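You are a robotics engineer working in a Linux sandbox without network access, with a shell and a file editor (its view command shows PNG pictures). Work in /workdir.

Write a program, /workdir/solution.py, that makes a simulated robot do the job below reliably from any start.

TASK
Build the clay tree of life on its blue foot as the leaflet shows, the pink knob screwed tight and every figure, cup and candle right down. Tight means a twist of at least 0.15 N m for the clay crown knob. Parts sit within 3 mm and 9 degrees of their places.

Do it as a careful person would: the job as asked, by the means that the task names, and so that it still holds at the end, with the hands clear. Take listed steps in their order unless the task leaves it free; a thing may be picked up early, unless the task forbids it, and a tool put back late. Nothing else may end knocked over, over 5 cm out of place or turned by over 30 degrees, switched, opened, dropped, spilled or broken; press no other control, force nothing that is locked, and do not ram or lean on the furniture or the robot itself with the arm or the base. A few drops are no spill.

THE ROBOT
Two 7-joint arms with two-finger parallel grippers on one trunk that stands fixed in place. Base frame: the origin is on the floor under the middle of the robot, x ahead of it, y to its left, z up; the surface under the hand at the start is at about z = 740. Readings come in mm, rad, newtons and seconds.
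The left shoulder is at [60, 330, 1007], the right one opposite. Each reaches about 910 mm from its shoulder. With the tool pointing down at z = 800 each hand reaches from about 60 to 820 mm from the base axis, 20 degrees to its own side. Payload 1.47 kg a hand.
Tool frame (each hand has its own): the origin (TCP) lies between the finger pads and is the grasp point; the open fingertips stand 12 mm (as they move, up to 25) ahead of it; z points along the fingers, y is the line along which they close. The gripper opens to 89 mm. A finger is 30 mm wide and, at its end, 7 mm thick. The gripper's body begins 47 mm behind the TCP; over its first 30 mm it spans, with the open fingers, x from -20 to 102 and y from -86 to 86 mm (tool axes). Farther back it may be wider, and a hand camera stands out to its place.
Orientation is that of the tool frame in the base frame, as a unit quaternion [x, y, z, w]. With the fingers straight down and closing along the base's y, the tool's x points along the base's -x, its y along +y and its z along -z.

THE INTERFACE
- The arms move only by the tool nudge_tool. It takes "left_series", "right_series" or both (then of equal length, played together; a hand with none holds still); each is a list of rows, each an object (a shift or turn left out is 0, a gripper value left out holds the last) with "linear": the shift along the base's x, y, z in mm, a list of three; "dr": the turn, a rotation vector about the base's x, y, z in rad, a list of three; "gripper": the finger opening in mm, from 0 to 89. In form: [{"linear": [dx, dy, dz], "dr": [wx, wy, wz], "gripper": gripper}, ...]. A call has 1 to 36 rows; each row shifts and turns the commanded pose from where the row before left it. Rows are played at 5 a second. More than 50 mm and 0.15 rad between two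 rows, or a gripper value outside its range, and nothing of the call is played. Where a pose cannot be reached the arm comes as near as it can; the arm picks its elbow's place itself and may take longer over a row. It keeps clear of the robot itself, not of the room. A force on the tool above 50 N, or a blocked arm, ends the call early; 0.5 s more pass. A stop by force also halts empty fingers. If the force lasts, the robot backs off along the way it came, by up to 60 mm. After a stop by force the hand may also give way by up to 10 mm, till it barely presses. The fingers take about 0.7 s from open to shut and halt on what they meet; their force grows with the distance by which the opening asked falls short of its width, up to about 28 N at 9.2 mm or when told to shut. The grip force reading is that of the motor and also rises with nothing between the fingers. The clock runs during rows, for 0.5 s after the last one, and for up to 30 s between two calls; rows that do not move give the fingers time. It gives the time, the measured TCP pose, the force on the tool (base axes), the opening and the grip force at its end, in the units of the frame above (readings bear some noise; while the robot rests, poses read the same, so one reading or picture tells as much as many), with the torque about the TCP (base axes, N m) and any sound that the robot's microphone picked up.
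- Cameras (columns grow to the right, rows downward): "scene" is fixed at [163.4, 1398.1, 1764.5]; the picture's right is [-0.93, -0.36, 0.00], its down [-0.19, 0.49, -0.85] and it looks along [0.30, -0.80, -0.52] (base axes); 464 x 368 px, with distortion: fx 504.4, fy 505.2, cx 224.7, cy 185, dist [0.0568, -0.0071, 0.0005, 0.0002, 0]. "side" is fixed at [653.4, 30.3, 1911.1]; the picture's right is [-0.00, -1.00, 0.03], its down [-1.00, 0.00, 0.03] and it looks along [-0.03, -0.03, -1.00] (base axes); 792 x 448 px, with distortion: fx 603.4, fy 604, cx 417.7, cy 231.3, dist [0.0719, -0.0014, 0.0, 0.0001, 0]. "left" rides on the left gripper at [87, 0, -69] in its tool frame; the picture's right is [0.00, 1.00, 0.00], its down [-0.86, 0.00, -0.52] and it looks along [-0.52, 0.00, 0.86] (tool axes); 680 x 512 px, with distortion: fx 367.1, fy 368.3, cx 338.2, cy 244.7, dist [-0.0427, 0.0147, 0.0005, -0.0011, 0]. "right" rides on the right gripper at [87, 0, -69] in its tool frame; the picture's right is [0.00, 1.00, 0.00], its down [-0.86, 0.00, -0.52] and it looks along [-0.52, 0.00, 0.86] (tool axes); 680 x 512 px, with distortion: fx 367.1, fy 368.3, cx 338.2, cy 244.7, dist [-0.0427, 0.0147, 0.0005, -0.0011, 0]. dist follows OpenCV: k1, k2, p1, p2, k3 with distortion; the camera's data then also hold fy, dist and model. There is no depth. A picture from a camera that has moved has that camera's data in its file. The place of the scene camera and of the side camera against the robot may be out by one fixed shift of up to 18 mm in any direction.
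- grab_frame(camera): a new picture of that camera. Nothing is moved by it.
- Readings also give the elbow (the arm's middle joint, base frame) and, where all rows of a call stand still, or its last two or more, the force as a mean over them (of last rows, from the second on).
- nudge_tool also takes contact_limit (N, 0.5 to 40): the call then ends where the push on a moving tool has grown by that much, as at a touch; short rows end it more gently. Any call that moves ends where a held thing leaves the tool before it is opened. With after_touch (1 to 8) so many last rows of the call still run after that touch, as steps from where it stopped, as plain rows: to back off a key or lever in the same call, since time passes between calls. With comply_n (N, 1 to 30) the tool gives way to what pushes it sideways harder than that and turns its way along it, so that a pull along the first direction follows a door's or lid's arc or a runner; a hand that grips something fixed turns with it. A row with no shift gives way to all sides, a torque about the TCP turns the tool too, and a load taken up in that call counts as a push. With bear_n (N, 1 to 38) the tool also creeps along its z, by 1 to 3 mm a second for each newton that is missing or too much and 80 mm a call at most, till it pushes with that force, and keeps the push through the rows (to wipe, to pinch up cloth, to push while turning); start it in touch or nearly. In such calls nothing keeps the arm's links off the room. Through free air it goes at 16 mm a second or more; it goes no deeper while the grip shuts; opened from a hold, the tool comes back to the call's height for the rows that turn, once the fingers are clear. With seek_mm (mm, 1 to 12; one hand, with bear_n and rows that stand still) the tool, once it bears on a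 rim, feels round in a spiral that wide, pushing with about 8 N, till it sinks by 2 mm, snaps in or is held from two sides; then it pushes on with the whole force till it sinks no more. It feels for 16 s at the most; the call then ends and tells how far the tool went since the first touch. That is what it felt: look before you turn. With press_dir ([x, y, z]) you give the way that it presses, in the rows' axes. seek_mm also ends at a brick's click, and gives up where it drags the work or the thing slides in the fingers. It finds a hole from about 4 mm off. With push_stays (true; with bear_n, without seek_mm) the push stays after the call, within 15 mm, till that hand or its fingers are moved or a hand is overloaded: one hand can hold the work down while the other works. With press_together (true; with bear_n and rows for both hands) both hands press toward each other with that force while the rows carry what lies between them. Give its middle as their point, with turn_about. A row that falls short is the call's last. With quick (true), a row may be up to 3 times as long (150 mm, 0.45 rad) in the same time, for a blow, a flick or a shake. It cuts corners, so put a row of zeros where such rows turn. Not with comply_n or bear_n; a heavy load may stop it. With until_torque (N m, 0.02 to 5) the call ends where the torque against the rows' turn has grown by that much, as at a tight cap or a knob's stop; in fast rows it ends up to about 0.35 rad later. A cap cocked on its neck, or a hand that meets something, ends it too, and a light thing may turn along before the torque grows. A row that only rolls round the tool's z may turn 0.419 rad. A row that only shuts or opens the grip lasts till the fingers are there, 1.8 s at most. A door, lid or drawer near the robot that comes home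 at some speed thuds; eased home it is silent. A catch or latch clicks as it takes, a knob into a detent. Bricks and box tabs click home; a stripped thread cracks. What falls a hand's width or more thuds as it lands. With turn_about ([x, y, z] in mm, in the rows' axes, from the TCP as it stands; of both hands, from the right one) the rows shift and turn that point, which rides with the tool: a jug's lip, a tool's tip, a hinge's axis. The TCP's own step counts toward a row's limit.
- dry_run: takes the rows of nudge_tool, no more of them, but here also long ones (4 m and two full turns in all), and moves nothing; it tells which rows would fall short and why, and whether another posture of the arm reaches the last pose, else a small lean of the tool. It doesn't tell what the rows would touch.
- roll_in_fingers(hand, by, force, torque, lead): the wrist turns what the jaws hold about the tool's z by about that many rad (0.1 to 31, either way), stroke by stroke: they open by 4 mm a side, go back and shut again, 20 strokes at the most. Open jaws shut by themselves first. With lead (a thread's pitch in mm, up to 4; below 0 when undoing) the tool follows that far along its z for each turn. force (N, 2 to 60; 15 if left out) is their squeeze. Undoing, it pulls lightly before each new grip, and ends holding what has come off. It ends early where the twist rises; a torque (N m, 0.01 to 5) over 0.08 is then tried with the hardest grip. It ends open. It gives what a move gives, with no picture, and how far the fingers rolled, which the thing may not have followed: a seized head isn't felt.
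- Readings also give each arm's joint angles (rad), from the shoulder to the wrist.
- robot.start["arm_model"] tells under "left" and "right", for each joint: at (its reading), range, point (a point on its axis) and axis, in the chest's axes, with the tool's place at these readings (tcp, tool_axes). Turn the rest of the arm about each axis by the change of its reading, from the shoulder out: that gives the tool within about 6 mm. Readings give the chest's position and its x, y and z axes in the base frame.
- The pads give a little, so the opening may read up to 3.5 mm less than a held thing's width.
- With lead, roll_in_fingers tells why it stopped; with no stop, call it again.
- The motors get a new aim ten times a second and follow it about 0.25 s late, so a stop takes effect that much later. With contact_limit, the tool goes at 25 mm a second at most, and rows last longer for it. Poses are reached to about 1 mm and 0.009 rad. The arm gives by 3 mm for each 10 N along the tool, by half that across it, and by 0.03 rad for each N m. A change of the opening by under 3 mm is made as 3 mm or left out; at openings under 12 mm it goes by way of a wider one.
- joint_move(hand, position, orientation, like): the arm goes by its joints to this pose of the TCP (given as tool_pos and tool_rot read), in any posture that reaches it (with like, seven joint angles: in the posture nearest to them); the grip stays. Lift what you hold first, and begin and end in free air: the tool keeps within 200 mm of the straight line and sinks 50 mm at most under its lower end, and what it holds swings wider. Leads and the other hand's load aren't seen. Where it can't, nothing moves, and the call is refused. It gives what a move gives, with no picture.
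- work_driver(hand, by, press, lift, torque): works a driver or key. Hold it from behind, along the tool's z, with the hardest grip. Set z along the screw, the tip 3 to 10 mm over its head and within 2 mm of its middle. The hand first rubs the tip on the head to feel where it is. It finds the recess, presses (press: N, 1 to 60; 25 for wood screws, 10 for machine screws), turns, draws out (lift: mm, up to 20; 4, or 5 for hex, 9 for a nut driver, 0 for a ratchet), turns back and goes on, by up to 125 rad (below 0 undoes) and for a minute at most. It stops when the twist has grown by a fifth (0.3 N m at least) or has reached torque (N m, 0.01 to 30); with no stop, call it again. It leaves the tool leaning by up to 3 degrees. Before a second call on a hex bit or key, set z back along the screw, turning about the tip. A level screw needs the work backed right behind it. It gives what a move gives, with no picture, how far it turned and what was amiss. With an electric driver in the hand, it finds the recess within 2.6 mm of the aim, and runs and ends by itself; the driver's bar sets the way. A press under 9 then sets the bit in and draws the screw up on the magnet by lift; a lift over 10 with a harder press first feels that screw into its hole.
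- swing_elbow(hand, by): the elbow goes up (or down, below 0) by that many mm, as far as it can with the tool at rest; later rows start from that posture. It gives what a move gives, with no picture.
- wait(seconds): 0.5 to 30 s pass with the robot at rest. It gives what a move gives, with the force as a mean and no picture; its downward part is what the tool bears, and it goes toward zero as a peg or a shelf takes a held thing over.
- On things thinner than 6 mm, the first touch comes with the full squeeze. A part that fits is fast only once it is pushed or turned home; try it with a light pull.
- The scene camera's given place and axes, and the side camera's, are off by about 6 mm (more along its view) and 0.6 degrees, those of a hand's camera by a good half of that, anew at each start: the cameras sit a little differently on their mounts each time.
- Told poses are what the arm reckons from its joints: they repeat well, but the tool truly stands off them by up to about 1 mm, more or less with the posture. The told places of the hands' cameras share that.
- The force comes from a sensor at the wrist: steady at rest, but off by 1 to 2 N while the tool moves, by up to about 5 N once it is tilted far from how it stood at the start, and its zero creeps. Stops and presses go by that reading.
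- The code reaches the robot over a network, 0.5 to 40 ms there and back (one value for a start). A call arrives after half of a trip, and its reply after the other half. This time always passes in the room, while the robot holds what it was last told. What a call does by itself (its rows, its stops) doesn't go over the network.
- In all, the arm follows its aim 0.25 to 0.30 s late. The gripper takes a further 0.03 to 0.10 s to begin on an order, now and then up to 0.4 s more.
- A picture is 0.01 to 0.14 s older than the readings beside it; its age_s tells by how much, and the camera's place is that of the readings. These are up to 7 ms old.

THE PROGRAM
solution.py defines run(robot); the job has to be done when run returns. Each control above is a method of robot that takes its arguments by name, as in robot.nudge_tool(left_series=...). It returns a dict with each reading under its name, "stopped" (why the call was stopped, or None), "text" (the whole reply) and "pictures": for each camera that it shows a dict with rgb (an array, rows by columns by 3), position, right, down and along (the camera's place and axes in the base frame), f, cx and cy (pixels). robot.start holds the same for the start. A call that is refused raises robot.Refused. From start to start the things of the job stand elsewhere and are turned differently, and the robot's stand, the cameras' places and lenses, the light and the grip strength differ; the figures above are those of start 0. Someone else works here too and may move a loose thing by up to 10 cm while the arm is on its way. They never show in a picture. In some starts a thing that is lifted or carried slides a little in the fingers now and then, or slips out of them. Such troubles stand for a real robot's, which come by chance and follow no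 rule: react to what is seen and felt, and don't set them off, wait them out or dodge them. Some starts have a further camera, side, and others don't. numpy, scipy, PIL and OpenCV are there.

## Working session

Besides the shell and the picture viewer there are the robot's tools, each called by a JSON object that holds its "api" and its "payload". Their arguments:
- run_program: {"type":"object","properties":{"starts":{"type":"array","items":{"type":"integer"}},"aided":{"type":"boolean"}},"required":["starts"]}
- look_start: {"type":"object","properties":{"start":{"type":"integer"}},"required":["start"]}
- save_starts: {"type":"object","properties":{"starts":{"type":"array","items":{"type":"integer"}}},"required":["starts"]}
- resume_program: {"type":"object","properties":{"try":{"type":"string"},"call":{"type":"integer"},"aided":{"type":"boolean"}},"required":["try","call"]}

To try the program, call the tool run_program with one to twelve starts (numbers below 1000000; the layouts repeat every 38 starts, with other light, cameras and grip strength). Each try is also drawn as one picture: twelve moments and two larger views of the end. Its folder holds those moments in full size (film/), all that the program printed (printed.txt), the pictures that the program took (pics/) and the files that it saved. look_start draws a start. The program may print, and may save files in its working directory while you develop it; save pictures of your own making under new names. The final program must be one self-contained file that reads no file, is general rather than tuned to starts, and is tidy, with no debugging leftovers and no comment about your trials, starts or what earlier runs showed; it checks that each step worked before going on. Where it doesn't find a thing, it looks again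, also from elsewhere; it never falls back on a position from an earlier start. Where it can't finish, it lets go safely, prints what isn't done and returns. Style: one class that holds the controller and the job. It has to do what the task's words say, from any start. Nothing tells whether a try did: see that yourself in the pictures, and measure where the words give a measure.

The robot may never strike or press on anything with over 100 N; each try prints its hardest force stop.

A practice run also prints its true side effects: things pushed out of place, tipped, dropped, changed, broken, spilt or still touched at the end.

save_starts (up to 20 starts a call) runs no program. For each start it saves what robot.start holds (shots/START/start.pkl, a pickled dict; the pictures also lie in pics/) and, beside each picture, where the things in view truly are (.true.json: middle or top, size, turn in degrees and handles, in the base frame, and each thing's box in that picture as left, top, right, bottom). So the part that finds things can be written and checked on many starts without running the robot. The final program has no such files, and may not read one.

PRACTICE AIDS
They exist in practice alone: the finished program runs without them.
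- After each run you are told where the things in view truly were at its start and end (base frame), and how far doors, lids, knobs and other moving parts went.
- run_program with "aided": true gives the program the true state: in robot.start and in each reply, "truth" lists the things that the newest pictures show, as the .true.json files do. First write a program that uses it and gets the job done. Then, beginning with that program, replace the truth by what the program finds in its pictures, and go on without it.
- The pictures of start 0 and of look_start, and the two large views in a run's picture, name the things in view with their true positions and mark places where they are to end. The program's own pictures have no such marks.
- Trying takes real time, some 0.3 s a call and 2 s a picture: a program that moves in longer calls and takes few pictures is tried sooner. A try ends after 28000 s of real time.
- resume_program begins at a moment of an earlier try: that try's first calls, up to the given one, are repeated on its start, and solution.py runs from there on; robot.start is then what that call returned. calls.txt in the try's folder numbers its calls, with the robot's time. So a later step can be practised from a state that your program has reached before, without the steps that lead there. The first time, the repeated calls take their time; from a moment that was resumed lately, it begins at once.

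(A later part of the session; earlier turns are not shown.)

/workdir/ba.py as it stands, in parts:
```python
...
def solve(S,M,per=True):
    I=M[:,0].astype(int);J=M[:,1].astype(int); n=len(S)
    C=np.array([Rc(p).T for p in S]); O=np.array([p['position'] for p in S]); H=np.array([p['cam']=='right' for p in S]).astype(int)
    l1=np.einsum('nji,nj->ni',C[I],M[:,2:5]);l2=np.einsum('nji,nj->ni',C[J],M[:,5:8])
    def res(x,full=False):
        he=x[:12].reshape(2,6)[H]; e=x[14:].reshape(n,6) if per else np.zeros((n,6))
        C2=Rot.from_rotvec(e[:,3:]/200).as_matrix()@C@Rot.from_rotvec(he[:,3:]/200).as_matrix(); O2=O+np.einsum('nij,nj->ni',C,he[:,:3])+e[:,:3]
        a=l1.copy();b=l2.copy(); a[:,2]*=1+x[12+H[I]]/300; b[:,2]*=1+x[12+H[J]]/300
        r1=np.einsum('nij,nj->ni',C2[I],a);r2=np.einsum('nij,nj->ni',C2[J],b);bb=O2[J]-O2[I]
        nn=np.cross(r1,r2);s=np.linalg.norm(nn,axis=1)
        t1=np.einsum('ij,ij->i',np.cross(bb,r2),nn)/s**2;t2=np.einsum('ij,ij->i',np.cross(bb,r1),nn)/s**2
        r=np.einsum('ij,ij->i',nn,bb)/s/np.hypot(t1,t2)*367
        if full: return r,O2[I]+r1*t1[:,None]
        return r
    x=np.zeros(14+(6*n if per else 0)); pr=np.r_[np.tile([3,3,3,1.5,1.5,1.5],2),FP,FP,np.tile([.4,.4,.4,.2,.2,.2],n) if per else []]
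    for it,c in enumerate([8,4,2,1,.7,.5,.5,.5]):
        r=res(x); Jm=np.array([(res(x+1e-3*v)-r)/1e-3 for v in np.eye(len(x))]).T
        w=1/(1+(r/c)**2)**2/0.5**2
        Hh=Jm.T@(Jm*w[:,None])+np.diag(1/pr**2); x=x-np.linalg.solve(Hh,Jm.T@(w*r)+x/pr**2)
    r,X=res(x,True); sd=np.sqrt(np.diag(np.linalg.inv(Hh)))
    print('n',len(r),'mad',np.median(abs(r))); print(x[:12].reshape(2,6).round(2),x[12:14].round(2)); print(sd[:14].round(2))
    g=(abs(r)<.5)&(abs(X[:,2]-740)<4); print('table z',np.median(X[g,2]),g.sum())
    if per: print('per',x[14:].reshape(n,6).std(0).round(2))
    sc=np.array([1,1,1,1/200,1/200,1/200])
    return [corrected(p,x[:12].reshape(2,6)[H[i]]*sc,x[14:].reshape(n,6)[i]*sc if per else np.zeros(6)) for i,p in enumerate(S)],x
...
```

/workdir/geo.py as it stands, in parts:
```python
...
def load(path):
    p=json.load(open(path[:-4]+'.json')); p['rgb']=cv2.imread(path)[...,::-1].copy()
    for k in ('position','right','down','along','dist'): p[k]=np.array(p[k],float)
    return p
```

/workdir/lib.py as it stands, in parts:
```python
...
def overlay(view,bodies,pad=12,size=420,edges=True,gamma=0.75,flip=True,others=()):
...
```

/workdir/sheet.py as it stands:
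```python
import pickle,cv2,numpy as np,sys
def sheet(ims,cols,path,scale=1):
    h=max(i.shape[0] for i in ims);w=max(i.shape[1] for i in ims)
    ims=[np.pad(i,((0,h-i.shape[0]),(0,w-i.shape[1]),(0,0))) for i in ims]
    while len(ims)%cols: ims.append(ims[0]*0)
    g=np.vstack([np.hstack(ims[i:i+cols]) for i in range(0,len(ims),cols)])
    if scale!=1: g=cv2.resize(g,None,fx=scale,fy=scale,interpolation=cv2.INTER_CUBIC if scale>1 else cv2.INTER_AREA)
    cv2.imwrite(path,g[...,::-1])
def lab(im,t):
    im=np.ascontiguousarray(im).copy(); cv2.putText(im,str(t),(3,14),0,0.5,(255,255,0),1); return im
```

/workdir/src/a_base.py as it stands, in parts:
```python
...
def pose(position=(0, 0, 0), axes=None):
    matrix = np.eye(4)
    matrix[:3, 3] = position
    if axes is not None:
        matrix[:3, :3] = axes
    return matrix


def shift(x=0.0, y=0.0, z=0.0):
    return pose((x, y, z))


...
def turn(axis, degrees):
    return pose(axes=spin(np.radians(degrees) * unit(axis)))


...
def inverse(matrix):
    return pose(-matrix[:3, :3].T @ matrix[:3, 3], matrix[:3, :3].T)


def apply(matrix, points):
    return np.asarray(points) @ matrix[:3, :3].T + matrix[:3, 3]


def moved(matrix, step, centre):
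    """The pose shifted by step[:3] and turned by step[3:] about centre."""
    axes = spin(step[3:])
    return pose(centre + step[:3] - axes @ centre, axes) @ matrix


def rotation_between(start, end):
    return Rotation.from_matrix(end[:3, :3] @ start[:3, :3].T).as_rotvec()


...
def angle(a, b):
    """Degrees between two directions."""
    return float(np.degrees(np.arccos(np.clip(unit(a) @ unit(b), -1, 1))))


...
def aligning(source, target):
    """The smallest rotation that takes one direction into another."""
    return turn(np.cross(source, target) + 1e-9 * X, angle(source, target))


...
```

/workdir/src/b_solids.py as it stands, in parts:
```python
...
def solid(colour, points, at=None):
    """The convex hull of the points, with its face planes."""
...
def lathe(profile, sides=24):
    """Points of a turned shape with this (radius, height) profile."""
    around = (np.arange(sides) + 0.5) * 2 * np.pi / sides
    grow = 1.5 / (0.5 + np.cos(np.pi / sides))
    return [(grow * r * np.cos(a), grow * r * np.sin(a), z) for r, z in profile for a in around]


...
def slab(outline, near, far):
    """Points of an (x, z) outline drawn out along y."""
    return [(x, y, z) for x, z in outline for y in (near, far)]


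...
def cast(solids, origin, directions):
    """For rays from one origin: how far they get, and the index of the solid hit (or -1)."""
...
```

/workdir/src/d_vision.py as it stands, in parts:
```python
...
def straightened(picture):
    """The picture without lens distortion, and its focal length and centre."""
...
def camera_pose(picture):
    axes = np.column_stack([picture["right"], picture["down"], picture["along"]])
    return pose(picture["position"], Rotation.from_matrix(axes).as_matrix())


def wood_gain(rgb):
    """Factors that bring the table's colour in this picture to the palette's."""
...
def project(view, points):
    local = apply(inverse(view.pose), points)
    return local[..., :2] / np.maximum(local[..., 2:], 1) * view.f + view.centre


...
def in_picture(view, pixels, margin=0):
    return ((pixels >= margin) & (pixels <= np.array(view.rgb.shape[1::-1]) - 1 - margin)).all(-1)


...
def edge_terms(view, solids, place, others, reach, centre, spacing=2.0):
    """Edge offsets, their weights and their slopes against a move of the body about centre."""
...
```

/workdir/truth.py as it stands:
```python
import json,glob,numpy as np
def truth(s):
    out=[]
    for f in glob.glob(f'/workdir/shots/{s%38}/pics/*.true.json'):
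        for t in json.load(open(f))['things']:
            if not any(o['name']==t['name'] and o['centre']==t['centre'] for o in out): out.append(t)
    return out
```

View /workdir/tmp/a.png

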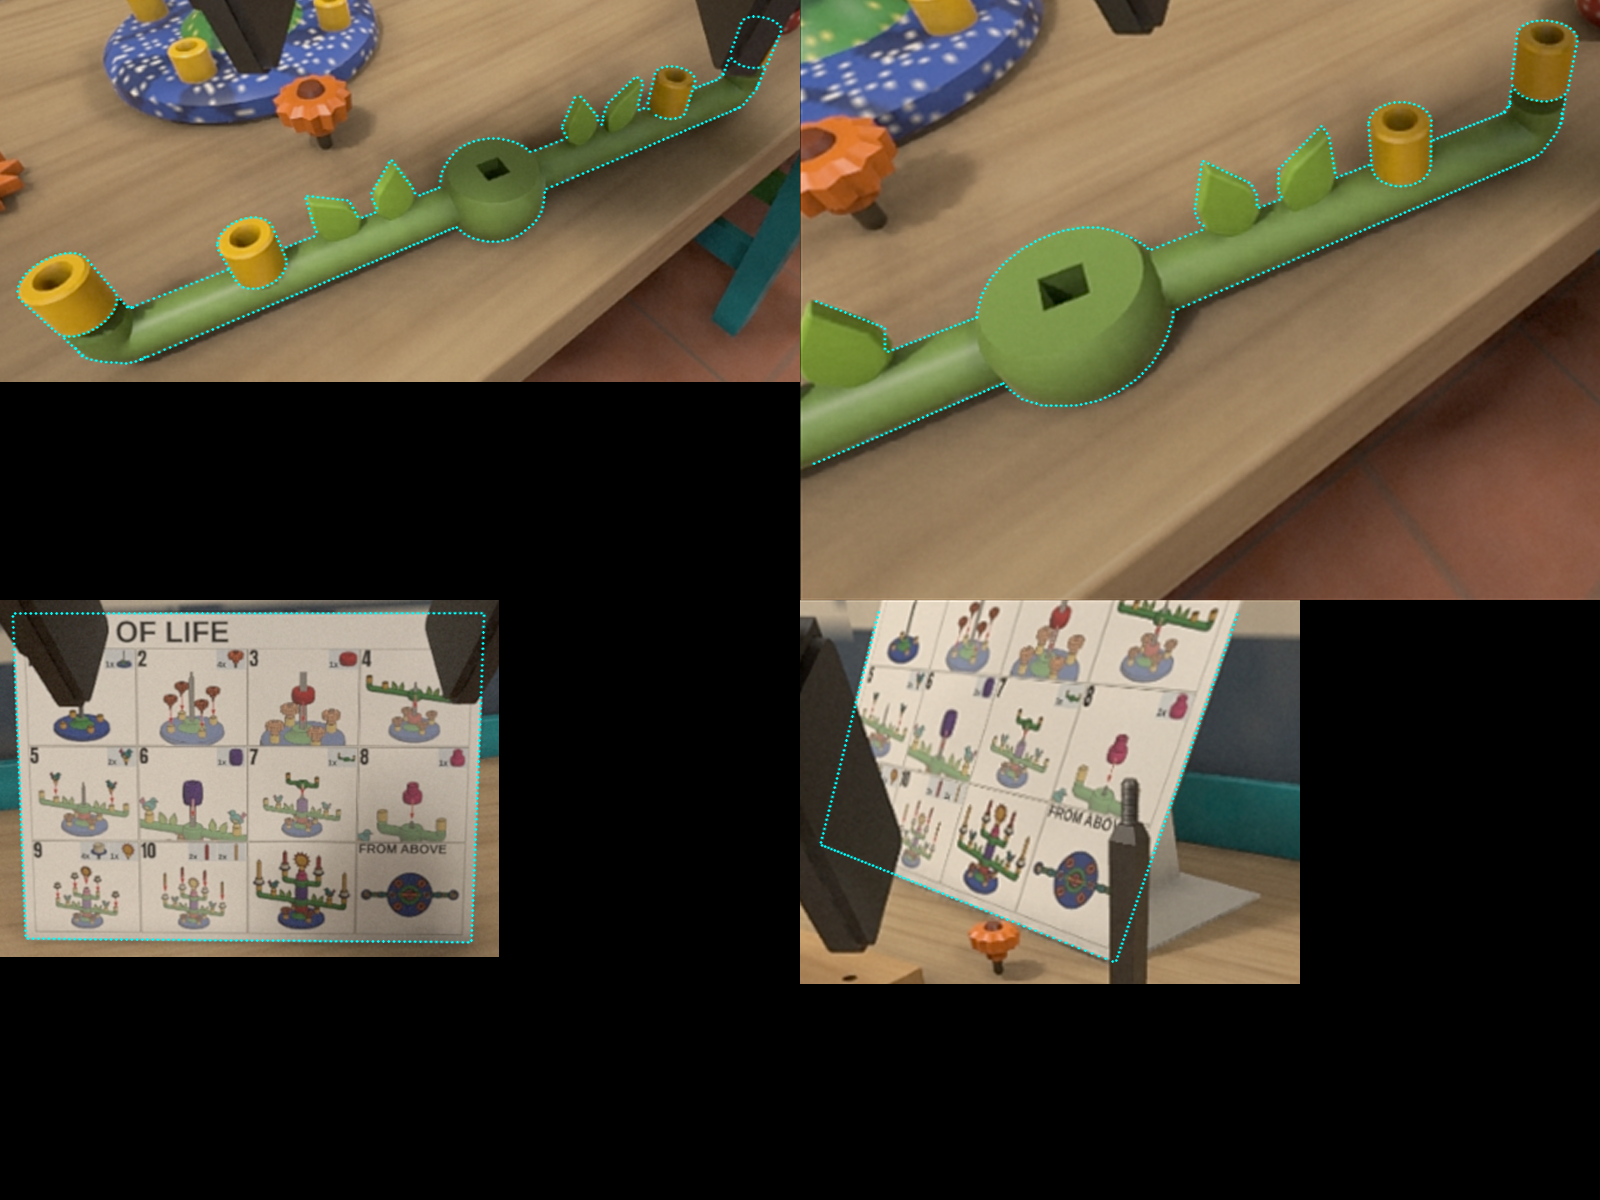

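```bash
cd /workdir; cat > src/c_shapes.py <<'E'


# ---------------------------------------------------------------- the parts
# A part's z points up as it sits in the tree; its origin is on the face that it sits on.

PEG = 13.0
RACK_TOP = 22.0
CANDLE_HOLE = 16.0


def barrel(colour, end, belly, height):
    shoulder = end + 0.75 * (belly - end)
    return solid(colour, lathe([(end, 0), (shoulder, height / 4), (belly, height / 2),
                                (shoulder, height * 3 / 4), (end, height)]))


def peg():
    return solid("dark", lathe([(2.2, -PEG), (3.4, 2 - PEG), (3.4, 0)], 16))


def socket(bottom, top, at):
    return solid("yellow", lathe([(8.85, bottom), (8.85, top)]), at)


def foot_shape():
    return [solid("blue", lathe([(74.85, 0), (74.85, 14.8), (70, 19.7)], 48)),
            solid("green", lathe([(33.7, 19.7), (21, 27)], 32)),
            solid("green", lathe([(21, 27), (20, 35.8)], 32)),
            solid("dark", box((-4.95, 4.95), (-4.95, 4.95), (35.8, 143.6))
                  + box((-3.1, 3.1), (-3.1, 3.1), (148.8,))),
            solid("dark", lathe([(2.9, 148.8), (2.9, 160.4), (1.7, 161.9)], 12)),
            *(socket(19.7, 35, shift(x, y)) for x in (-39, 39) for y in (-39, 39))]


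def bough_shape(span, top, leafy):
    solids = [barrel("green", 19.2, 22.3, 23.9)]
    for side in (turn(Z, 0), turn(Z, 180)):
        elbow = np.vstack([egg(8.75) + (span - 4.8, 0, 12), egg(8.75) + (span, 0, 17.5)])
        solids += [solid("green", lathe([(8.75, 18), (8.75, span - 4.8)]), side @ shift(z=12) @ turn(Y, 90)),
                   solid("green", elbow, side),
                   solid("green", lathe([(8.65, 17.5), (8.65, top - 17.3)]), side @ shift(span)),
                   socket(top - 17.3, top, side @ shift(span))]
        if leafy:
            leaf = slab([(0, -2), (5.6, 3), (8, 10.8), (0, 25.7), (-8, 10.8), (-5.6, 3)], -2.3, 2.3)
            solids += [socket(20, 37.1, side @ shift(95)),
                       solid("green", leaf, side @ shift(44.6, 0, 20.8) @ turn(Y, -8.4)),
                       solid("green", leaf, side @ shift(61.2, 0, 20.8) @ turn(Y, 26.5))]
    return solids


def marigold_shape():
    petal = [point for r, z in ((16.2, 9), (17.3, 17.9), (12.7, 21.1))
             for point in ((0, 0, z), (r, 0, z), (0.836 * r, 0.224 * r, z), (0.836 * r, -0.224 * r, z))]
    return [peg(), solid("orange", lathe([(7.1, 0), (8, 6.6)], 16)),
            solid("orange", lathe([(9.7, 6.6), (13.9, 9)], 12)),
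            solid("orange", lathe([(6.8, 21), (4.8, 23.7), (1, 24.9)], 12)),
            *(solid("orange", petal, turn(Z, 30 * k)) for k in range(12))]


def bird_shape():
    wing = [(6.3, 16.7), (-0.1, 20.9), (-8.6, 17.2), (-0.4, 12.6)]
    return [peg(), solid("yellow", lathe([(7.45, 0), (5.2, 7.65)], 16)),
            solid("teal", egg((9.4, 10, 14)), shift(0, 0, 16.7) @ turn(Y, 74.3) @ turn(Z, 90)),
            solid("teal", egg(6.55), shift(8.8, 0, 29.2)),
            solid("orange", lathe([(1.95, 15.1), (0.3, 20.6)], 8), shift(z=29.2) @ turn(Y, 90)),
            solid("pink", slab([(-9.4, 22.9), (-14.2, 33.5), (-19.6, 27.5), (-12.6, 18.3)], -3.1, 3.1)),
            solid("yellow", slab(wing, 9.4, 10.5)), solid("yellow", slab(wing, -9.4, -10.5))]


def sun_shape():
    middle = shift(z=33)
    return [peg(), solid("yellow", lathe([(9, 0), (6.2, 14)], 16)),
            solid("yellow", lathe([(9, -5.5), (18, -4), (18, 4), (9, 5.5)]), middle @ turn(X, 90)),
            *(solid("orange", slab([(-6, 17.5), (6, 17.5), (0, 28.4)], -3.05, 3.05), middle @ turn(Y, 30 * k))
              for k in range(-5, 6))]


def cup_shape():
    return [peg(), solid("blue", lathe([(8, 0), (17.8, 4.7), (17.8, 7.8)])),
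            solid("white", lathe([(12.45, 7.8), (12.35, 22.9)]))]


def candle_shape(colour, length):
    return [solid(colour, lathe([(6.85, 0), (6.85, length - 5.5), (2.6, length)]))]


def leaflet_shape():
    return [solid("white", box((0, 2), (-210, 210), (0, 300)), shift(z=5) @ turn(Y, 30)),
            solid("white", box((2, 150), (-210, 210), (0, 4)))]


def finger_reach(width):
    """How far the fingertips stand ahead of the TCP at this opening."""
    return np.sqrt(55 ** 2 - (width / 2 - 9) ** 2) - 30.04


def rounded(half, back, front, radius, near, far):
    arc = np.linspace(0, np.pi / 2, 4)
    return slab([(side * (half - radius + radius * np.cos(a)), z + way * radius * (np.sin(a) - 1))
                 for side in (-1, 1) for z, way in ((back, -1), (front, 1)) for a in arc], near, far)


FINGER = [solid("dark", rounded(15, -38.3, -1.5, 3.1, 0, 2)),
          solid("dark", rounded(16, -41.3, 0, 3.9, 2, 6.85)),
          solid("dark", rounded(8.1, -50, -9.4, 3.8, 6.85, 13.7)),
          solid("dark", lathe([(6, -13.5), (6, 13.5)], 12), shift(0, 10.8, -46) @ turn(Y, 90))]
KNUCKLE = [solid("dark", box((-15, 15), (3, 22), (-42,)) + box((-15, 15), (-2, 45), (-75,)))]


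def finger_places(tool, width):
    return [tool @ turn(Z, side) @ shift(0, width / 2, finger_reach(width)) for side in (0, 180)]


def finger_bodies(tool, width):
    return [(FINGER + KNUCKLE, place) for place in finger_places(tool, width)]


def skin(solids, spacing):
    """Points spread over the outside of the solids."""
    points = []
    for piece in solids:
        for a, b, c in piece.points[ConvexHull(piece.points).simplices]:
            count = int(np.linalg.norm([b - a, c - b, a - c], axis=1).max() / spacing * 1.5) + 1
            u, v = np.triu_indices(count + 1)
            points.append(a + np.outer(u / count, b - a) + np.outer(1 - v / count, c - a))
    points = np.concatenate(points)
    points = points[np.unique(np.round(points / spacing), axis=0, return_index=True)[1]]
    for piece in solids:
        points = points[(points @ piece.normals.T + piece.offsets).max(1) > -0.5]
    return points


def kind(name, solids, count, key, centre, period=0, loose=False):
    """key: the colours that give it away, near centre; period: degrees after which it looks alike."""
    corners = np.concatenate([piece.points for piece in solids])
    size = np.linalg.norm(corners - centre, axis=1).max()
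    return Record(name=name, solids=solids, count=count, key=[COLOURS.index(c) for c in key],
                  centre=np.array(centre, float), period=period, loose=loose, corners=corners, size=size,
                  skin=skin(solids, 2.5 if size < 60 else 4 if size < 200 else 12), looks={})


KINDS = {each.name: each for each in (
    kind("foot", foot_shape(), 1, ["blue"], (0, 0, 20), 90),
    kind("rack", [solid("rack", box((-110, 110), (-70, 70), (0, RACK_TOP)))], 2, ["rack"], (0, 0, 22), 180),
    kind("leaflet", leaflet_shape(), 1, ["white"], (40, 0, 70), 360),
    kind("wide bough", bough_shape(145, 49.1, True), 1, ["green"], (0, 0, 22), 180),
    kind("narrow bough", bough_shape(57, 47.3, False), 1, ["green"], (0, 0, 22), 180),
    kind("short bead", [barrel("red", 18.3, 20.6, 21.8)], 1, ["red"], (0, 0, 14), loose=True),
    kind("tall bead", [barrel("purple", 18.2, 20.7, 43.7)], 1, ["purple"], (0, 0, 24), loose=True),
    kind("knob", [barrel("pink", 15.7, 17.6, 17.9), solid("pink", lathe([(10.8, 17.9), (10.8, 33.3)]))],
         1, ["pink"], (0, 0, 16), loose=True),
    kind("marigold", marigold_shape(), 4, ["orange"], (0, 0, 14), 30, True),
    kind("bird", bird_shape(), 2, ["teal"], (2, 0, 19), 360, True),
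    kind("sun", sun_shape(), 1, ["yellow"], (0, 0, 31), 180, True),
    kind("cup", cup_shape(), 4, ["blue", "white"], (0, 0, 11), loose=True),
    kind("long candle", candle_shape("yellow", 75), 2, ["yellow"], (0, 0, 45), loose=True),
    kind("short candle", candle_shape("red", 55), 2, ["red"], (0, 0, 35), loose=True))}

E
cat > src/e_find.py <<'E'

# ---------------------------------------------------------------- finding things

def spread_directions(count):
    height = 1 - (2 * np.arange(count) + 1) / count
    around = np.arange(count) * np.pi * (3 - 5 ** 0.5)
    return np.column_stack([np.cos(around), np.sin(around), 0 * height]) * np.sqrt(1 - height ** 2)[:, None] \
        + np.outer(height, Z)


DIRECTIONS = spread_directions(300)


def make_view(picture, place, gain, fingers):
    rgb, f, centre = straightened(picture)
    rgb = np.float32(rgb * gain)
    cell = np.clip(cv2.GaussianBlur(rgb, (0, 0), 0.7), 0, 255).astype(np.int32) >> 2
    view = Record(rgb=rgb, f=f, centre=centre, pose=place, fingers=fingers,
                  cell=(cell[..., 0] << 12) + (cell[..., 1] << 6) + cell[..., 2])
    view.hidden = silhouette(view, fingers, 3)
    return view


def silhouette(view, bodies, grow=0):
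    mask = np.zeros(view.rgb.shape[:2], np.uint8)
    for solids, place in bodies:
        for piece in solids:
            corners = apply(place, piece.points)
            if apply(inverse(view.pose), corners)[:, 2].min() > 5:
                cv2.fillConvexPoly(mask, cv2.convexHull(np.int32(project(view, corners).round())), 1)
    return cv2.dilate(mask, np.ones((2 * grow + 1, 2 * grow + 1), np.uint8)) > 0


def seen_from(view, frame):
    """The same view, with places counted from another frame."""
    back = inverse(frame)
    return Record(**{**vars(view), "pose": back @ view.pose,
                     "fingers": [(solids, back @ place) for solids, place in view.fingers]})


def pixels_of(view, points):
    """Rows and columns of the points, and whether they are in open view."""
    pixels = project(view, points)
    inside = in_picture(view, pixels)
    columns, rows = np.moveaxis(np.where(inside[..., None], pixels + 0.5, 0).astype(int), -1, 0)
    return rows, columns, inside & ~view.hidden[rows, columns]


def look_of(sort, direction):
    """Evenly spread points that show from one of the DIRECTIONS, their colours, and the area of each."""
    if direction not in sort.looks:
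        frame = pose(sort.centre + DIRECTIONS[direction] * 3000) @ aligning(Z, -DIRECTIONS[direction])
        flat = apply(inverse(frame), sort.corners)[:, :2]
        step = np.sqrt(np.ptp(flat, axis=0).prod() / 500)
        grid = np.stack(np.meshgrid(*(np.arange(a + step / 2, b, step) for a, b in zip(flat.min(0), flat.max(0))),
                                    [3000.0]), -1).reshape(-1, 3) @ frame[:3, :3].T
        grid /= np.linalg.norm(grid, axis=1, keepdims=True)
        depth, index = cast(sort.solids, frame[:3, 3], grid)
        hit = index >= 0
        colours = np.array([piece.colour for piece in sort.solids])[index[hit]]
        sort.looks[direction] = (frame[:3, 3] + grid[hit] * depth[hit, None], colours, step ** 2)
    return sort.looks[direction]


def agreement(sort, places, views):
    """For each pose: the area whose colour is right less the area where it is wrong, and the area seen."""
    places = np.asarray(places)
    gain, area = np.zeros((2, len(places)))
    centres = places[:, :3, :3] @ sort.centre + places[:, :3, 3]
    for view in views:
        toward = np.einsum("nji,nj->ni", places[:, :3, :3], view.pose[:3, 3] - centres)
        nearest = (toward @ DIRECTIONS.T).argmax(1)
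        for direction in np.unique(nearest):
            points, colours, each = look_of(sort, direction)
            group = nearest == direction
            world = points @ places[group, :3, :3].transpose(0, 2, 1) + places[group, None, :3, 3]
            rows, columns, open_ = pixels_of(view, world)
            gain[group] += each * ((2 * CHANCES[view.cell[rows, columns], colours] - 1) * open_).sum(1)
            area[group] += each * open_.sum(1)
    return gain / len(views), area / len(views)


def climb(sort, places, views, moves, scales):
    """Moves each pose for as long as that makes it agree better with the views."""
    places = np.array(places)
    rows = np.arange(len(places))
    for scale in scales:
        steps = [np.zeros(6)] + [way * scale * np.array(move, float) for move in moves for way in (-1, 1)]
        centres = places[:, :3, :3] @ sort.centre + places[:, :3, 3]
        tries = np.array([[moved(place, step, centre) for step in steps] for place, centre in zip(places, centres)])
        gain = agreement(sort, tries.reshape(-1, 4, 4), views)[0].reshape(len(places), -1)
        places, best = tries[rows, gain.argmax(1)], gain.max(1)
    return places[np.argsort(-best)]


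def fit(sort, place, views, freedom, others=(), reaches=(5, 3, 2, 2), ground=None):
    """Lays the outline on the pictures' edges; freedom holds the pose's spread in mm and degrees."""
    start, centre = place, apply(place, sort.centre)
    firmness = 1 / np.r_[freedom[:3], np.radians(freedom[3:])] ** 2
    for reach in reaches:
        middle = apply(place, sort.centre)
        terms = [edge_terms(view, sort.solids, place, [*view.fingers, *others], reach, middle) for view in views]
        offsets, merit, slopes = (np.concatenate(column) for column in zip(*terms))
        drift = np.r_[middle - centre, rotation_between(start, place)]
        prior, pull = np.diag(firmness), -firmness * drift
        if ground is not None:
            corners = apply(place, sort.corners)
            lowest = corners[corners[:, 2].argmin()]
            row = np.r_[Z, np.cross(lowest - middle, Z)]
            prior, pull = prior + np.outer(row, row), pull + row * (ground - lowest[2])
        step = np.zeros(6)
        for width in (reach, reach / 2, reach / 3):
            weights = 0.5 * merit / (1 + ((offsets - slopes @ step) / width) ** 2) ** 2
            normal = slopes.T @ (slopes * weights[:, None]) + prior
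            step = np.linalg.solve(normal, slopes.T @ (weights * offsets) + pull)
        place = moved(place, step, middle)
    matched = (merit > 0.2) & (np.abs(offsets - slopes @ step) < 1.2)
    gain, area = (value[0] for value in agreement(sort, [place], views))
    return Record(kind=sort, pose=place, edges=matched.sum() / max(len(matched), 20), gain=gain,
                  colour=gain / max(area, 1), area=area)


def best_views(views, point, count):
    """The nearest views that have the point in open sight."""
    around = point + np.array([(0, 0, 0), (12, 0, 0), (-12, 0, 0), (0, 12, 0), (0, -12, 0)])
    views = [view for view in views if pixels_of(view, around)[2].all()]
    return sorted(views, key=lambda view: np.linalg.norm(view.pose[:3, 3] - point))[:count]


def colour_maps(views, table):
    """The table seen from above: at four heights, how well the views agree on each paint."""
    grid = np.stack(np.meshgrid(np.arange(180, 1040, 4.0), np.arange(-800, 800, 4.0), indexing="ij"), -1)
    maps = []
    for height in (10, 22, 34, 46):
        total, count = 0, 0.2
        for view in views:
            rows, columns, open_ = pixels_of(view, np.dstack([grid, np.full(grid.shape[:2], table + height)]))
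            total = total + CHANCES[view.cell[rows, columns]] * open_[..., None]
            count = count + open_[..., None]
        maps.append(np.float32(total / count))
    return grid, np.array(maps)


def spots(sort, grid, maps):
    """Places on the table where the kind's key colour gathers."""
    blur = 1.5 if sort.size < 60 else 3 if "bough" in sort.name else 10
    strength = np.max([cv2.GaussianBlur(level[..., sort.key].sum(-1), (0, 0), blur) for level in maps], 0)
    reach = int(4 * blur) | 1
    peaks = (strength >= cv2.dilate(strength, np.ones((reach, reach)))) & (strength > 0.15)
    return grid[peaks][np.argsort(-strength[peaks])][:3 * sort.count + 7]


def attitudes(sort):
    """Ways in which the kind may stand or lie, upright ones first."""
    if not sort.loose:
        return [turn(Z, yaw) for yaw in range(0, sort.period, 10)]
    rolls = range(0, max(sort.period, 1), 45)
    return ([turn(Z, yaw) for yaw in range(0, max(sort.period, 1), 15)]
            + [turn(X, 180) @ turn(Z, yaw) for yaw in range(0, max(sort.period, 1), 15)]
            + [turn(Z, yaw) @ turn(Y, tilt) @ turn(Z, roll) for tilt in (50, 65, 90, 110, 135, 160)
               for roll in rolls for yaw in range(0, 360, 20)])


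def resting(sort, attitude, spot, ground):
    lowest = (sort.corners @ attitude[2, :3]).min()
    return shift(*(spot[:2] - apply(attitude, sort.centre)[:2]), ground - lowest) @ attitude


def locate(sort, spot, views, table, racks, others):
    """The best reading of the views as a thing of this kind at about this spot, or None."""
    views = best_views(views, np.r_[spot[:2], table + 22], 4)
    if not views:
        return None
    on_rack = any((np.abs(apply(inverse(rack), np.r_[spot[:2], table])[:2]) < (108, 68)).all() for rack in racks)
    ground = table + RACK_TOP * (on_rack and sort.size < 60)
    places = [resting(sort, attitude, spot, ground) for attitude in attitudes(sort)]
    if ground > table:
        places.append(shift(z=-CANDLE_HOLE if "candle" in sort.name else -PEG) @ places[0])
    gain = agreement(sort, places, views)[0]
    stride = np.clip(sort.size / 12, 2.5, 12)
    moves = [(stride, 0, 0, 0, 0, 0), (0, stride, 0, 0, 0, 0), (0, 0, 0, 0, 0, stride / sort.size)]
    places = climb(sort, [places[k] for k in np.argsort(-gain)[:10]], views, moves, (2, 2, 1, 1, 1, 0.5))
    gain, area = agreement(sort, places, views)
    if gain[0] < 0.1 * area[0]:
        return None
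    found = []
    for place in places[gain > 0.8 * gain[0]]:
        if len(found) < 4 and all(np.linalg.norm(rotation_between(place, other)) > 0.45 for other, _ in found):
            if place[2, 2] > 0.999:
                thing = fit(sort, place, views, (8, 8, 0.05, 0.02, 0.02, 15), others, (8, 5, 3, 2, 2))
            else:
                thing = fit(sort, place, views, (6, 6, 6, 20, 20, 20), others, (5, 4, 3, 2, 2), ground)
            found.append((place, thing))
    return max((thing for _, thing in found), key=merit_of)


def merit_of(thing):
    return thing.gain * (0.3 + thing.edges)


def centre_of(thing):
    return apply(thing.pose, thing.kind.centre)


def bodies_of(things):
    return [(thing.kind.solids, thing.pose) for thing in things]


def overlap(a, b):
    """Whether two readings claim the same room."""
    small, large = sorted((a, b), key=lambda thing: thing.kind.size)
    if np.linalg.norm(centre_of(a) - centre_of(b)) > small.kind.size + large.kind.size:
        return False
    points = apply(inverse(large.pose) @ small.pose, small.kind.skin)
    inside = np.any([(points @ piece.normals.T + piece.offsets).max(1) < 1.5 for piece in large.kind.solids], 0)
    return inside.mean() > (0.45 if large.kind.name == "rack" and small.kind.loose else 0.2)


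def detect(views, table, wanted, known=()):
    """Up to the wanted number of things of each kind, apart from those that are known."""
    grid, maps = colour_maps(views, table)
    things = list(known)
    for names in (["foot"], ["rack", "leaflet"], ["wide bough"], ["narrow bough"],
                  [name for name, sort in KINDS.items() if sort.loose]):
        racks = [thing.pose for thing in things if thing.kind.name == "rack"]
        readings = [locate(KINDS[name], spot, views, table, racks, bodies_of(things))
                    for name in names if wanted.get(name) for spot in spots(KINDS[name], grid, maps)]
        for thing in sorted(filter(None, readings), key=merit_of, reverse=True):
            room = wanted[thing.kind.name] - sum(other.kind is thing.kind for other in things[len(known):])
            if room and thing.edges > 0.3 and not any(overlap(thing, other) for other in things):
                things.append(thing)
    return things[len(known):]


def finger_mount(shots):
    """The move of a hand camera, in its own axes, that lays the finger model on the pictures."""
    mount = np.eye(4)
    firmness = 1 / np.r_[4, 4, 4, np.radians([0.5, 0.5, 0.5])] ** 2
    for reach in (22, 14, 8, 4, 3, 2, 2):
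        terms = []
        for view, tool, width in shots:
            view = seen_from(Record(**{**vars(view), "pose": view.pose @ mount}), view.pose @ mount)
            for place in finger_places(inverse(shots[0][0].pose @ mount) @ shots[0][1], width):
                terms.append(edge_terms(view, FINGER, place, [(KNUCKLE, place)], reach, np.zeros(3)))
        offsets, merit, slopes = (np.concatenate(column) for column in zip(*terms))
        drift, step = np.r_[mount[:3, 3], rotation_between(np.eye(4), mount)], np.zeros(6)
        for width in (reach, reach / 2, reach / 4):
            weights = merit / (1 + ((offsets + slopes @ step) / width) ** 2) ** 2
            step = -np.linalg.solve(slopes.T @ (slopes * weights[:, None]) + np.diag(firmness),
                                    slopes.T @ (weights * offsets) + firmness * drift)
        mount = mount @ moved(np.eye(4), step, np.zeros(3))
    return mount, np.mean((merit > 0.2) & (np.abs(offsets) < 1))

E
cat > t8.py <<'E'
from lib import *
import time,ba
from truth import truth
NM={'short trunk bead':'short bead','tall trunk bead':'tall bead','wide clay bough':'wide bough','narrow clay bough':'narrow bough','clay marigold':'marigold','clay candle cup':'cup'}
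MID={'short bead':11,'tall bead':22,'wide bough':25,'narrow bough':24,'marigold':6,'cup':5.5,'long candle':37.5,'short candle':27.5}
def survey(s,verbose=False):
    S=pickle.load(open(f'runs/006_start{s}/shots.pkl','rb')); V=[]
    for h in HANDS:
        P=[p for p in S if p['cam']==h]; gain=np.median([wood_gain(np.float32(p['rgb'])) for p in P],0)
        sh=[(make_view(p,camera_pose(p),gain,[]),pose(*p['tool']),p['width']) for p in P[-2:]]
        m,q=finger_mount(sh)
        if verbose: print(s,h,m[:3,3].round(2),(rotation_between(np.eye(4),m)*200).round(2),round(q,2),gain.round(2))
        V+=[make_view(p,camera_pose(p)@m,gain,finger_bodies(pose(*p['tool']),p['width'])) for p in P]
    return S,V
if __name__=='__main__':
  for s in map(int,sys.argv[1:]):
    t=time.time(); S,V=survey(s,True); t1=time.time()
    T=detect(V,740,{k:v.count for k,v in KINDS.items()}); print('time',t1-t,time.time()-t1,len(T))
    tr=truth(s); ims=[]
    for th in T:
        n=th.kind.name; e=''
        c=[x for x in tr if NM.get(x['name'],x['name'])==n]
        if c:
            mid=apply(th.pose,[0,0,MID[n]]); x=min(c,key=lambda x:np.linalg.norm(mid-x['centre'])); e=f"{(mid-x['centre']).round(1)} tilt {x['tilt']}"
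        print(f"{n:13s}{th.pose[:3,3].round(0)} up {th.pose[2,:3].round(2)} t{angle(th.pose[:3,2],Z):.0f} e{th.edges:.2f} c{th.colour:.2f} g{th.gain:.0f}",e)
        ims.append(overlay(best_views(V,centre_of(th),1)[0],bodies_of([th]),size=200))
    sheet(ims,8,'tmp/a.png')
    pickle.dump([(th.kind.name,th.pose) for th in T],open(f'tmp/det{s}.pkl','wb'))
E
python3 t8.py 0
```

```text
0 left [-0.77  1.19 -3.02] [ 1.55 -0.59  1.37] 0.6 [0.99 0.99 1.  ]
0 right [ 1.25  1.16 -5.84] [-0.53  0.12 -0.9 ] 0.85 [0.89 0.86 0.86]
time 0.6432454586029053 19.8346529006958 17
foot         [649. -99. 740.] up [0. 0. 1.] t0 e0.68 c0.19 g3058 
leaflet      [1019.  229.  740.] up [0. 0. 1.] t0 e0.47 c0.68 g35034 
rack         [649. 199. 740.] up [0. 0. 1.] t0 e0.79 c0.49 g13088 
rack         [ 694. -329.  740.] up [0. 0. 1.] t0 e0.74 c0.34 g8085 
wide bough   [ 457. -129.  740.] up [ 0. -0.  1.] t0 e0.83 c0.77 g5681 [-1.   1.2  0. ] tilt 0
narrow bough [507. 251. 740.] up [-0. -0.  1.] t0 e0.84 c0.76 g2376 [-0.5 -0.7 -0. ] tilt 0
tall bead    [ 448. -447.  784.] up [ 0.03  0.   -1.  ] t178 e0.90 c0.66 g1242 [-1.4  1.1 -0.1] tilt 0
sun          [577.  65. 750.] up [-0.02  1.   -0.05] t93 e0.76 c0.70 g1318 
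knob         [ 523. -508.  740.] up [ 0. -0.  1.] t0 e0.86 c0.86 g926 
long candle  [347. 575. 776.] up [-0.88  0.22 -0.43] t115 e0.58 c0.97 g976 [-450.6  849.4  -23. ] tilt 0
long candle  [299. 594. 746.] up [-0.89  0.01  0.45] t63 e0.40 c0.99 g1006 [-450.6  894.8  -20.1] tilt 0
marigold     [540. -91. 753.] up [0. 0. 1.] t0 e0.83 c0.73 g593 [-0.8  1.1  0. ] tilt 0
marigold     [602. 346. 753.] up [-0.46 -0.01  0.89] t27 e0.72 c0.70 g568 [ 4.3  0.6 -0.9] tilt 0
marigold     [769.  73. 753.] up [ 0. -0.  1.] t0 e0.79 c0.67 g525 [-1.1  0.7  0. ] tilt 0
marigold     [456. 159. 750.] up [-0.88 -0.02  0.48] t61 e0.86 c0.67 g452 [-1.5 -0.2  2. ] tilt 61
bird         [669. 322. 748.] up [0.22 0.96 0.17] t80 e0.73 c0.29 g221 
short candle [ 460. -354.  779.] up [-0.74 -0.09 -0.67] t132 e0.35 c0.04 g17 [-214.8   53.9  -12.3] tilt 0
```

```bash
cd /workdir && ls -la . src && wc -l src/*.py *.py
```

```text
.:
total 112
drwxr-xr-x  9 agent agent 4096 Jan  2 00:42 .
drwxr-xr-x 22 root  root  4096 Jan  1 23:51 ..
drwxr-xr-x  2 agent agent 4096 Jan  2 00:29 __pycache__
-rw-r--r--  1 agent agent 3843 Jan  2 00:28 ba.py
-rw-r--r--  1 agent agent 2150 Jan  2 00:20 dev.py
-rw-r--r--  1 agent agent 1207 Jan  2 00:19 geo.py
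-rw-r--r--  1 agent agent 1243 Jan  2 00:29 kin.py
-rw-r--r--  1 agent agent 1431 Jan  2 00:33 lib.py
drwxr-xr-x  2 agent agent 4096 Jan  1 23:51 pics
drwxr-xr-x 17 agent agent 4096 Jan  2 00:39 runs
-rw-r--r--  1 agent agent 7445 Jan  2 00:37 shapefit.py
-rw-r--r--  1 agent agent  598 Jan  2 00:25 sheet.py
drwxr-xr-x 42 agent agent 4096 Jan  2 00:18 shots
-rw-r--r--  1 agent agent  473 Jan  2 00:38 solution.py
drwxr-xr-x  2 agent agent 4096 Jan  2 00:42 src
drwxr-xr-x  3 agent agent 4096 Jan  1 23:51 start0
-rw-r--r--  1 agent agent  743 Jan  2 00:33 t1.py
-rw-r--r--  1 agent agent 1135 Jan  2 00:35 t2.py
-rw-r--r--  1 agent agent  823 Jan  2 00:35 t3.py
-rw-r--r--  1 agent agent 2369 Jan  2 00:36 t4.py
-rw-r--r--  1 agent agent 1062 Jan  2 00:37 t5.py
-rw-r--r--  1 agent agent 1414 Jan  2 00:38 t6.py
-rw-r--r--  1 agent agent 1329 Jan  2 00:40 t7.py
-rw-r--r--  1 agent agent 1817 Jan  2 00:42 t8.py
drwxr-xr-x  2 agent agent 4096 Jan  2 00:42 tmp
-rw-r--r--  1 agent agent  285 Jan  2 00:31 truth.py

src:
total 52
drwxr-xr-x 2 agent agent  4096 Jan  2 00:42 .
drwxr-xr-x 9 agent agent  4096 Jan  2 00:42 ..
-rw-r--r-- 1 agent agent  2043 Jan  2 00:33 a_base.py
-rw-r--r-- 1 agent agent  2264 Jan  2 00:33 b_solids.py
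-rw-r--r-- 1 agent agent  1274 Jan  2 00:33 c_palette.py
-rw-r--r-- 1 agent agent  7639 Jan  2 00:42 c_shapes.py
-rw-r--r-- 1 agent agent  7537 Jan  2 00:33 d_vision.py
-rw-r--r-- 1 agent agent 12908 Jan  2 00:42 e_find.py
   82 src/a_base.py
   56 src/b_solids.py
   22 src/c_palette.py
  158 src/c_shapes.py
  159 src/d_vision.py
  253 src/e_find.py
   63 ba.py
   39 dev.py
   25 geo.py
   24 kin.py
   22 lib.py
  119 shapefit.py
   10 sheet.py
   11 solution.py
   18 t1.py
   15 t2.py
   12 t3.py
   26 t4.py
   18 t5.py
   23 t6.py
   21 t7.py
   28 t8.py
    7 truth.py
 1211 total
```

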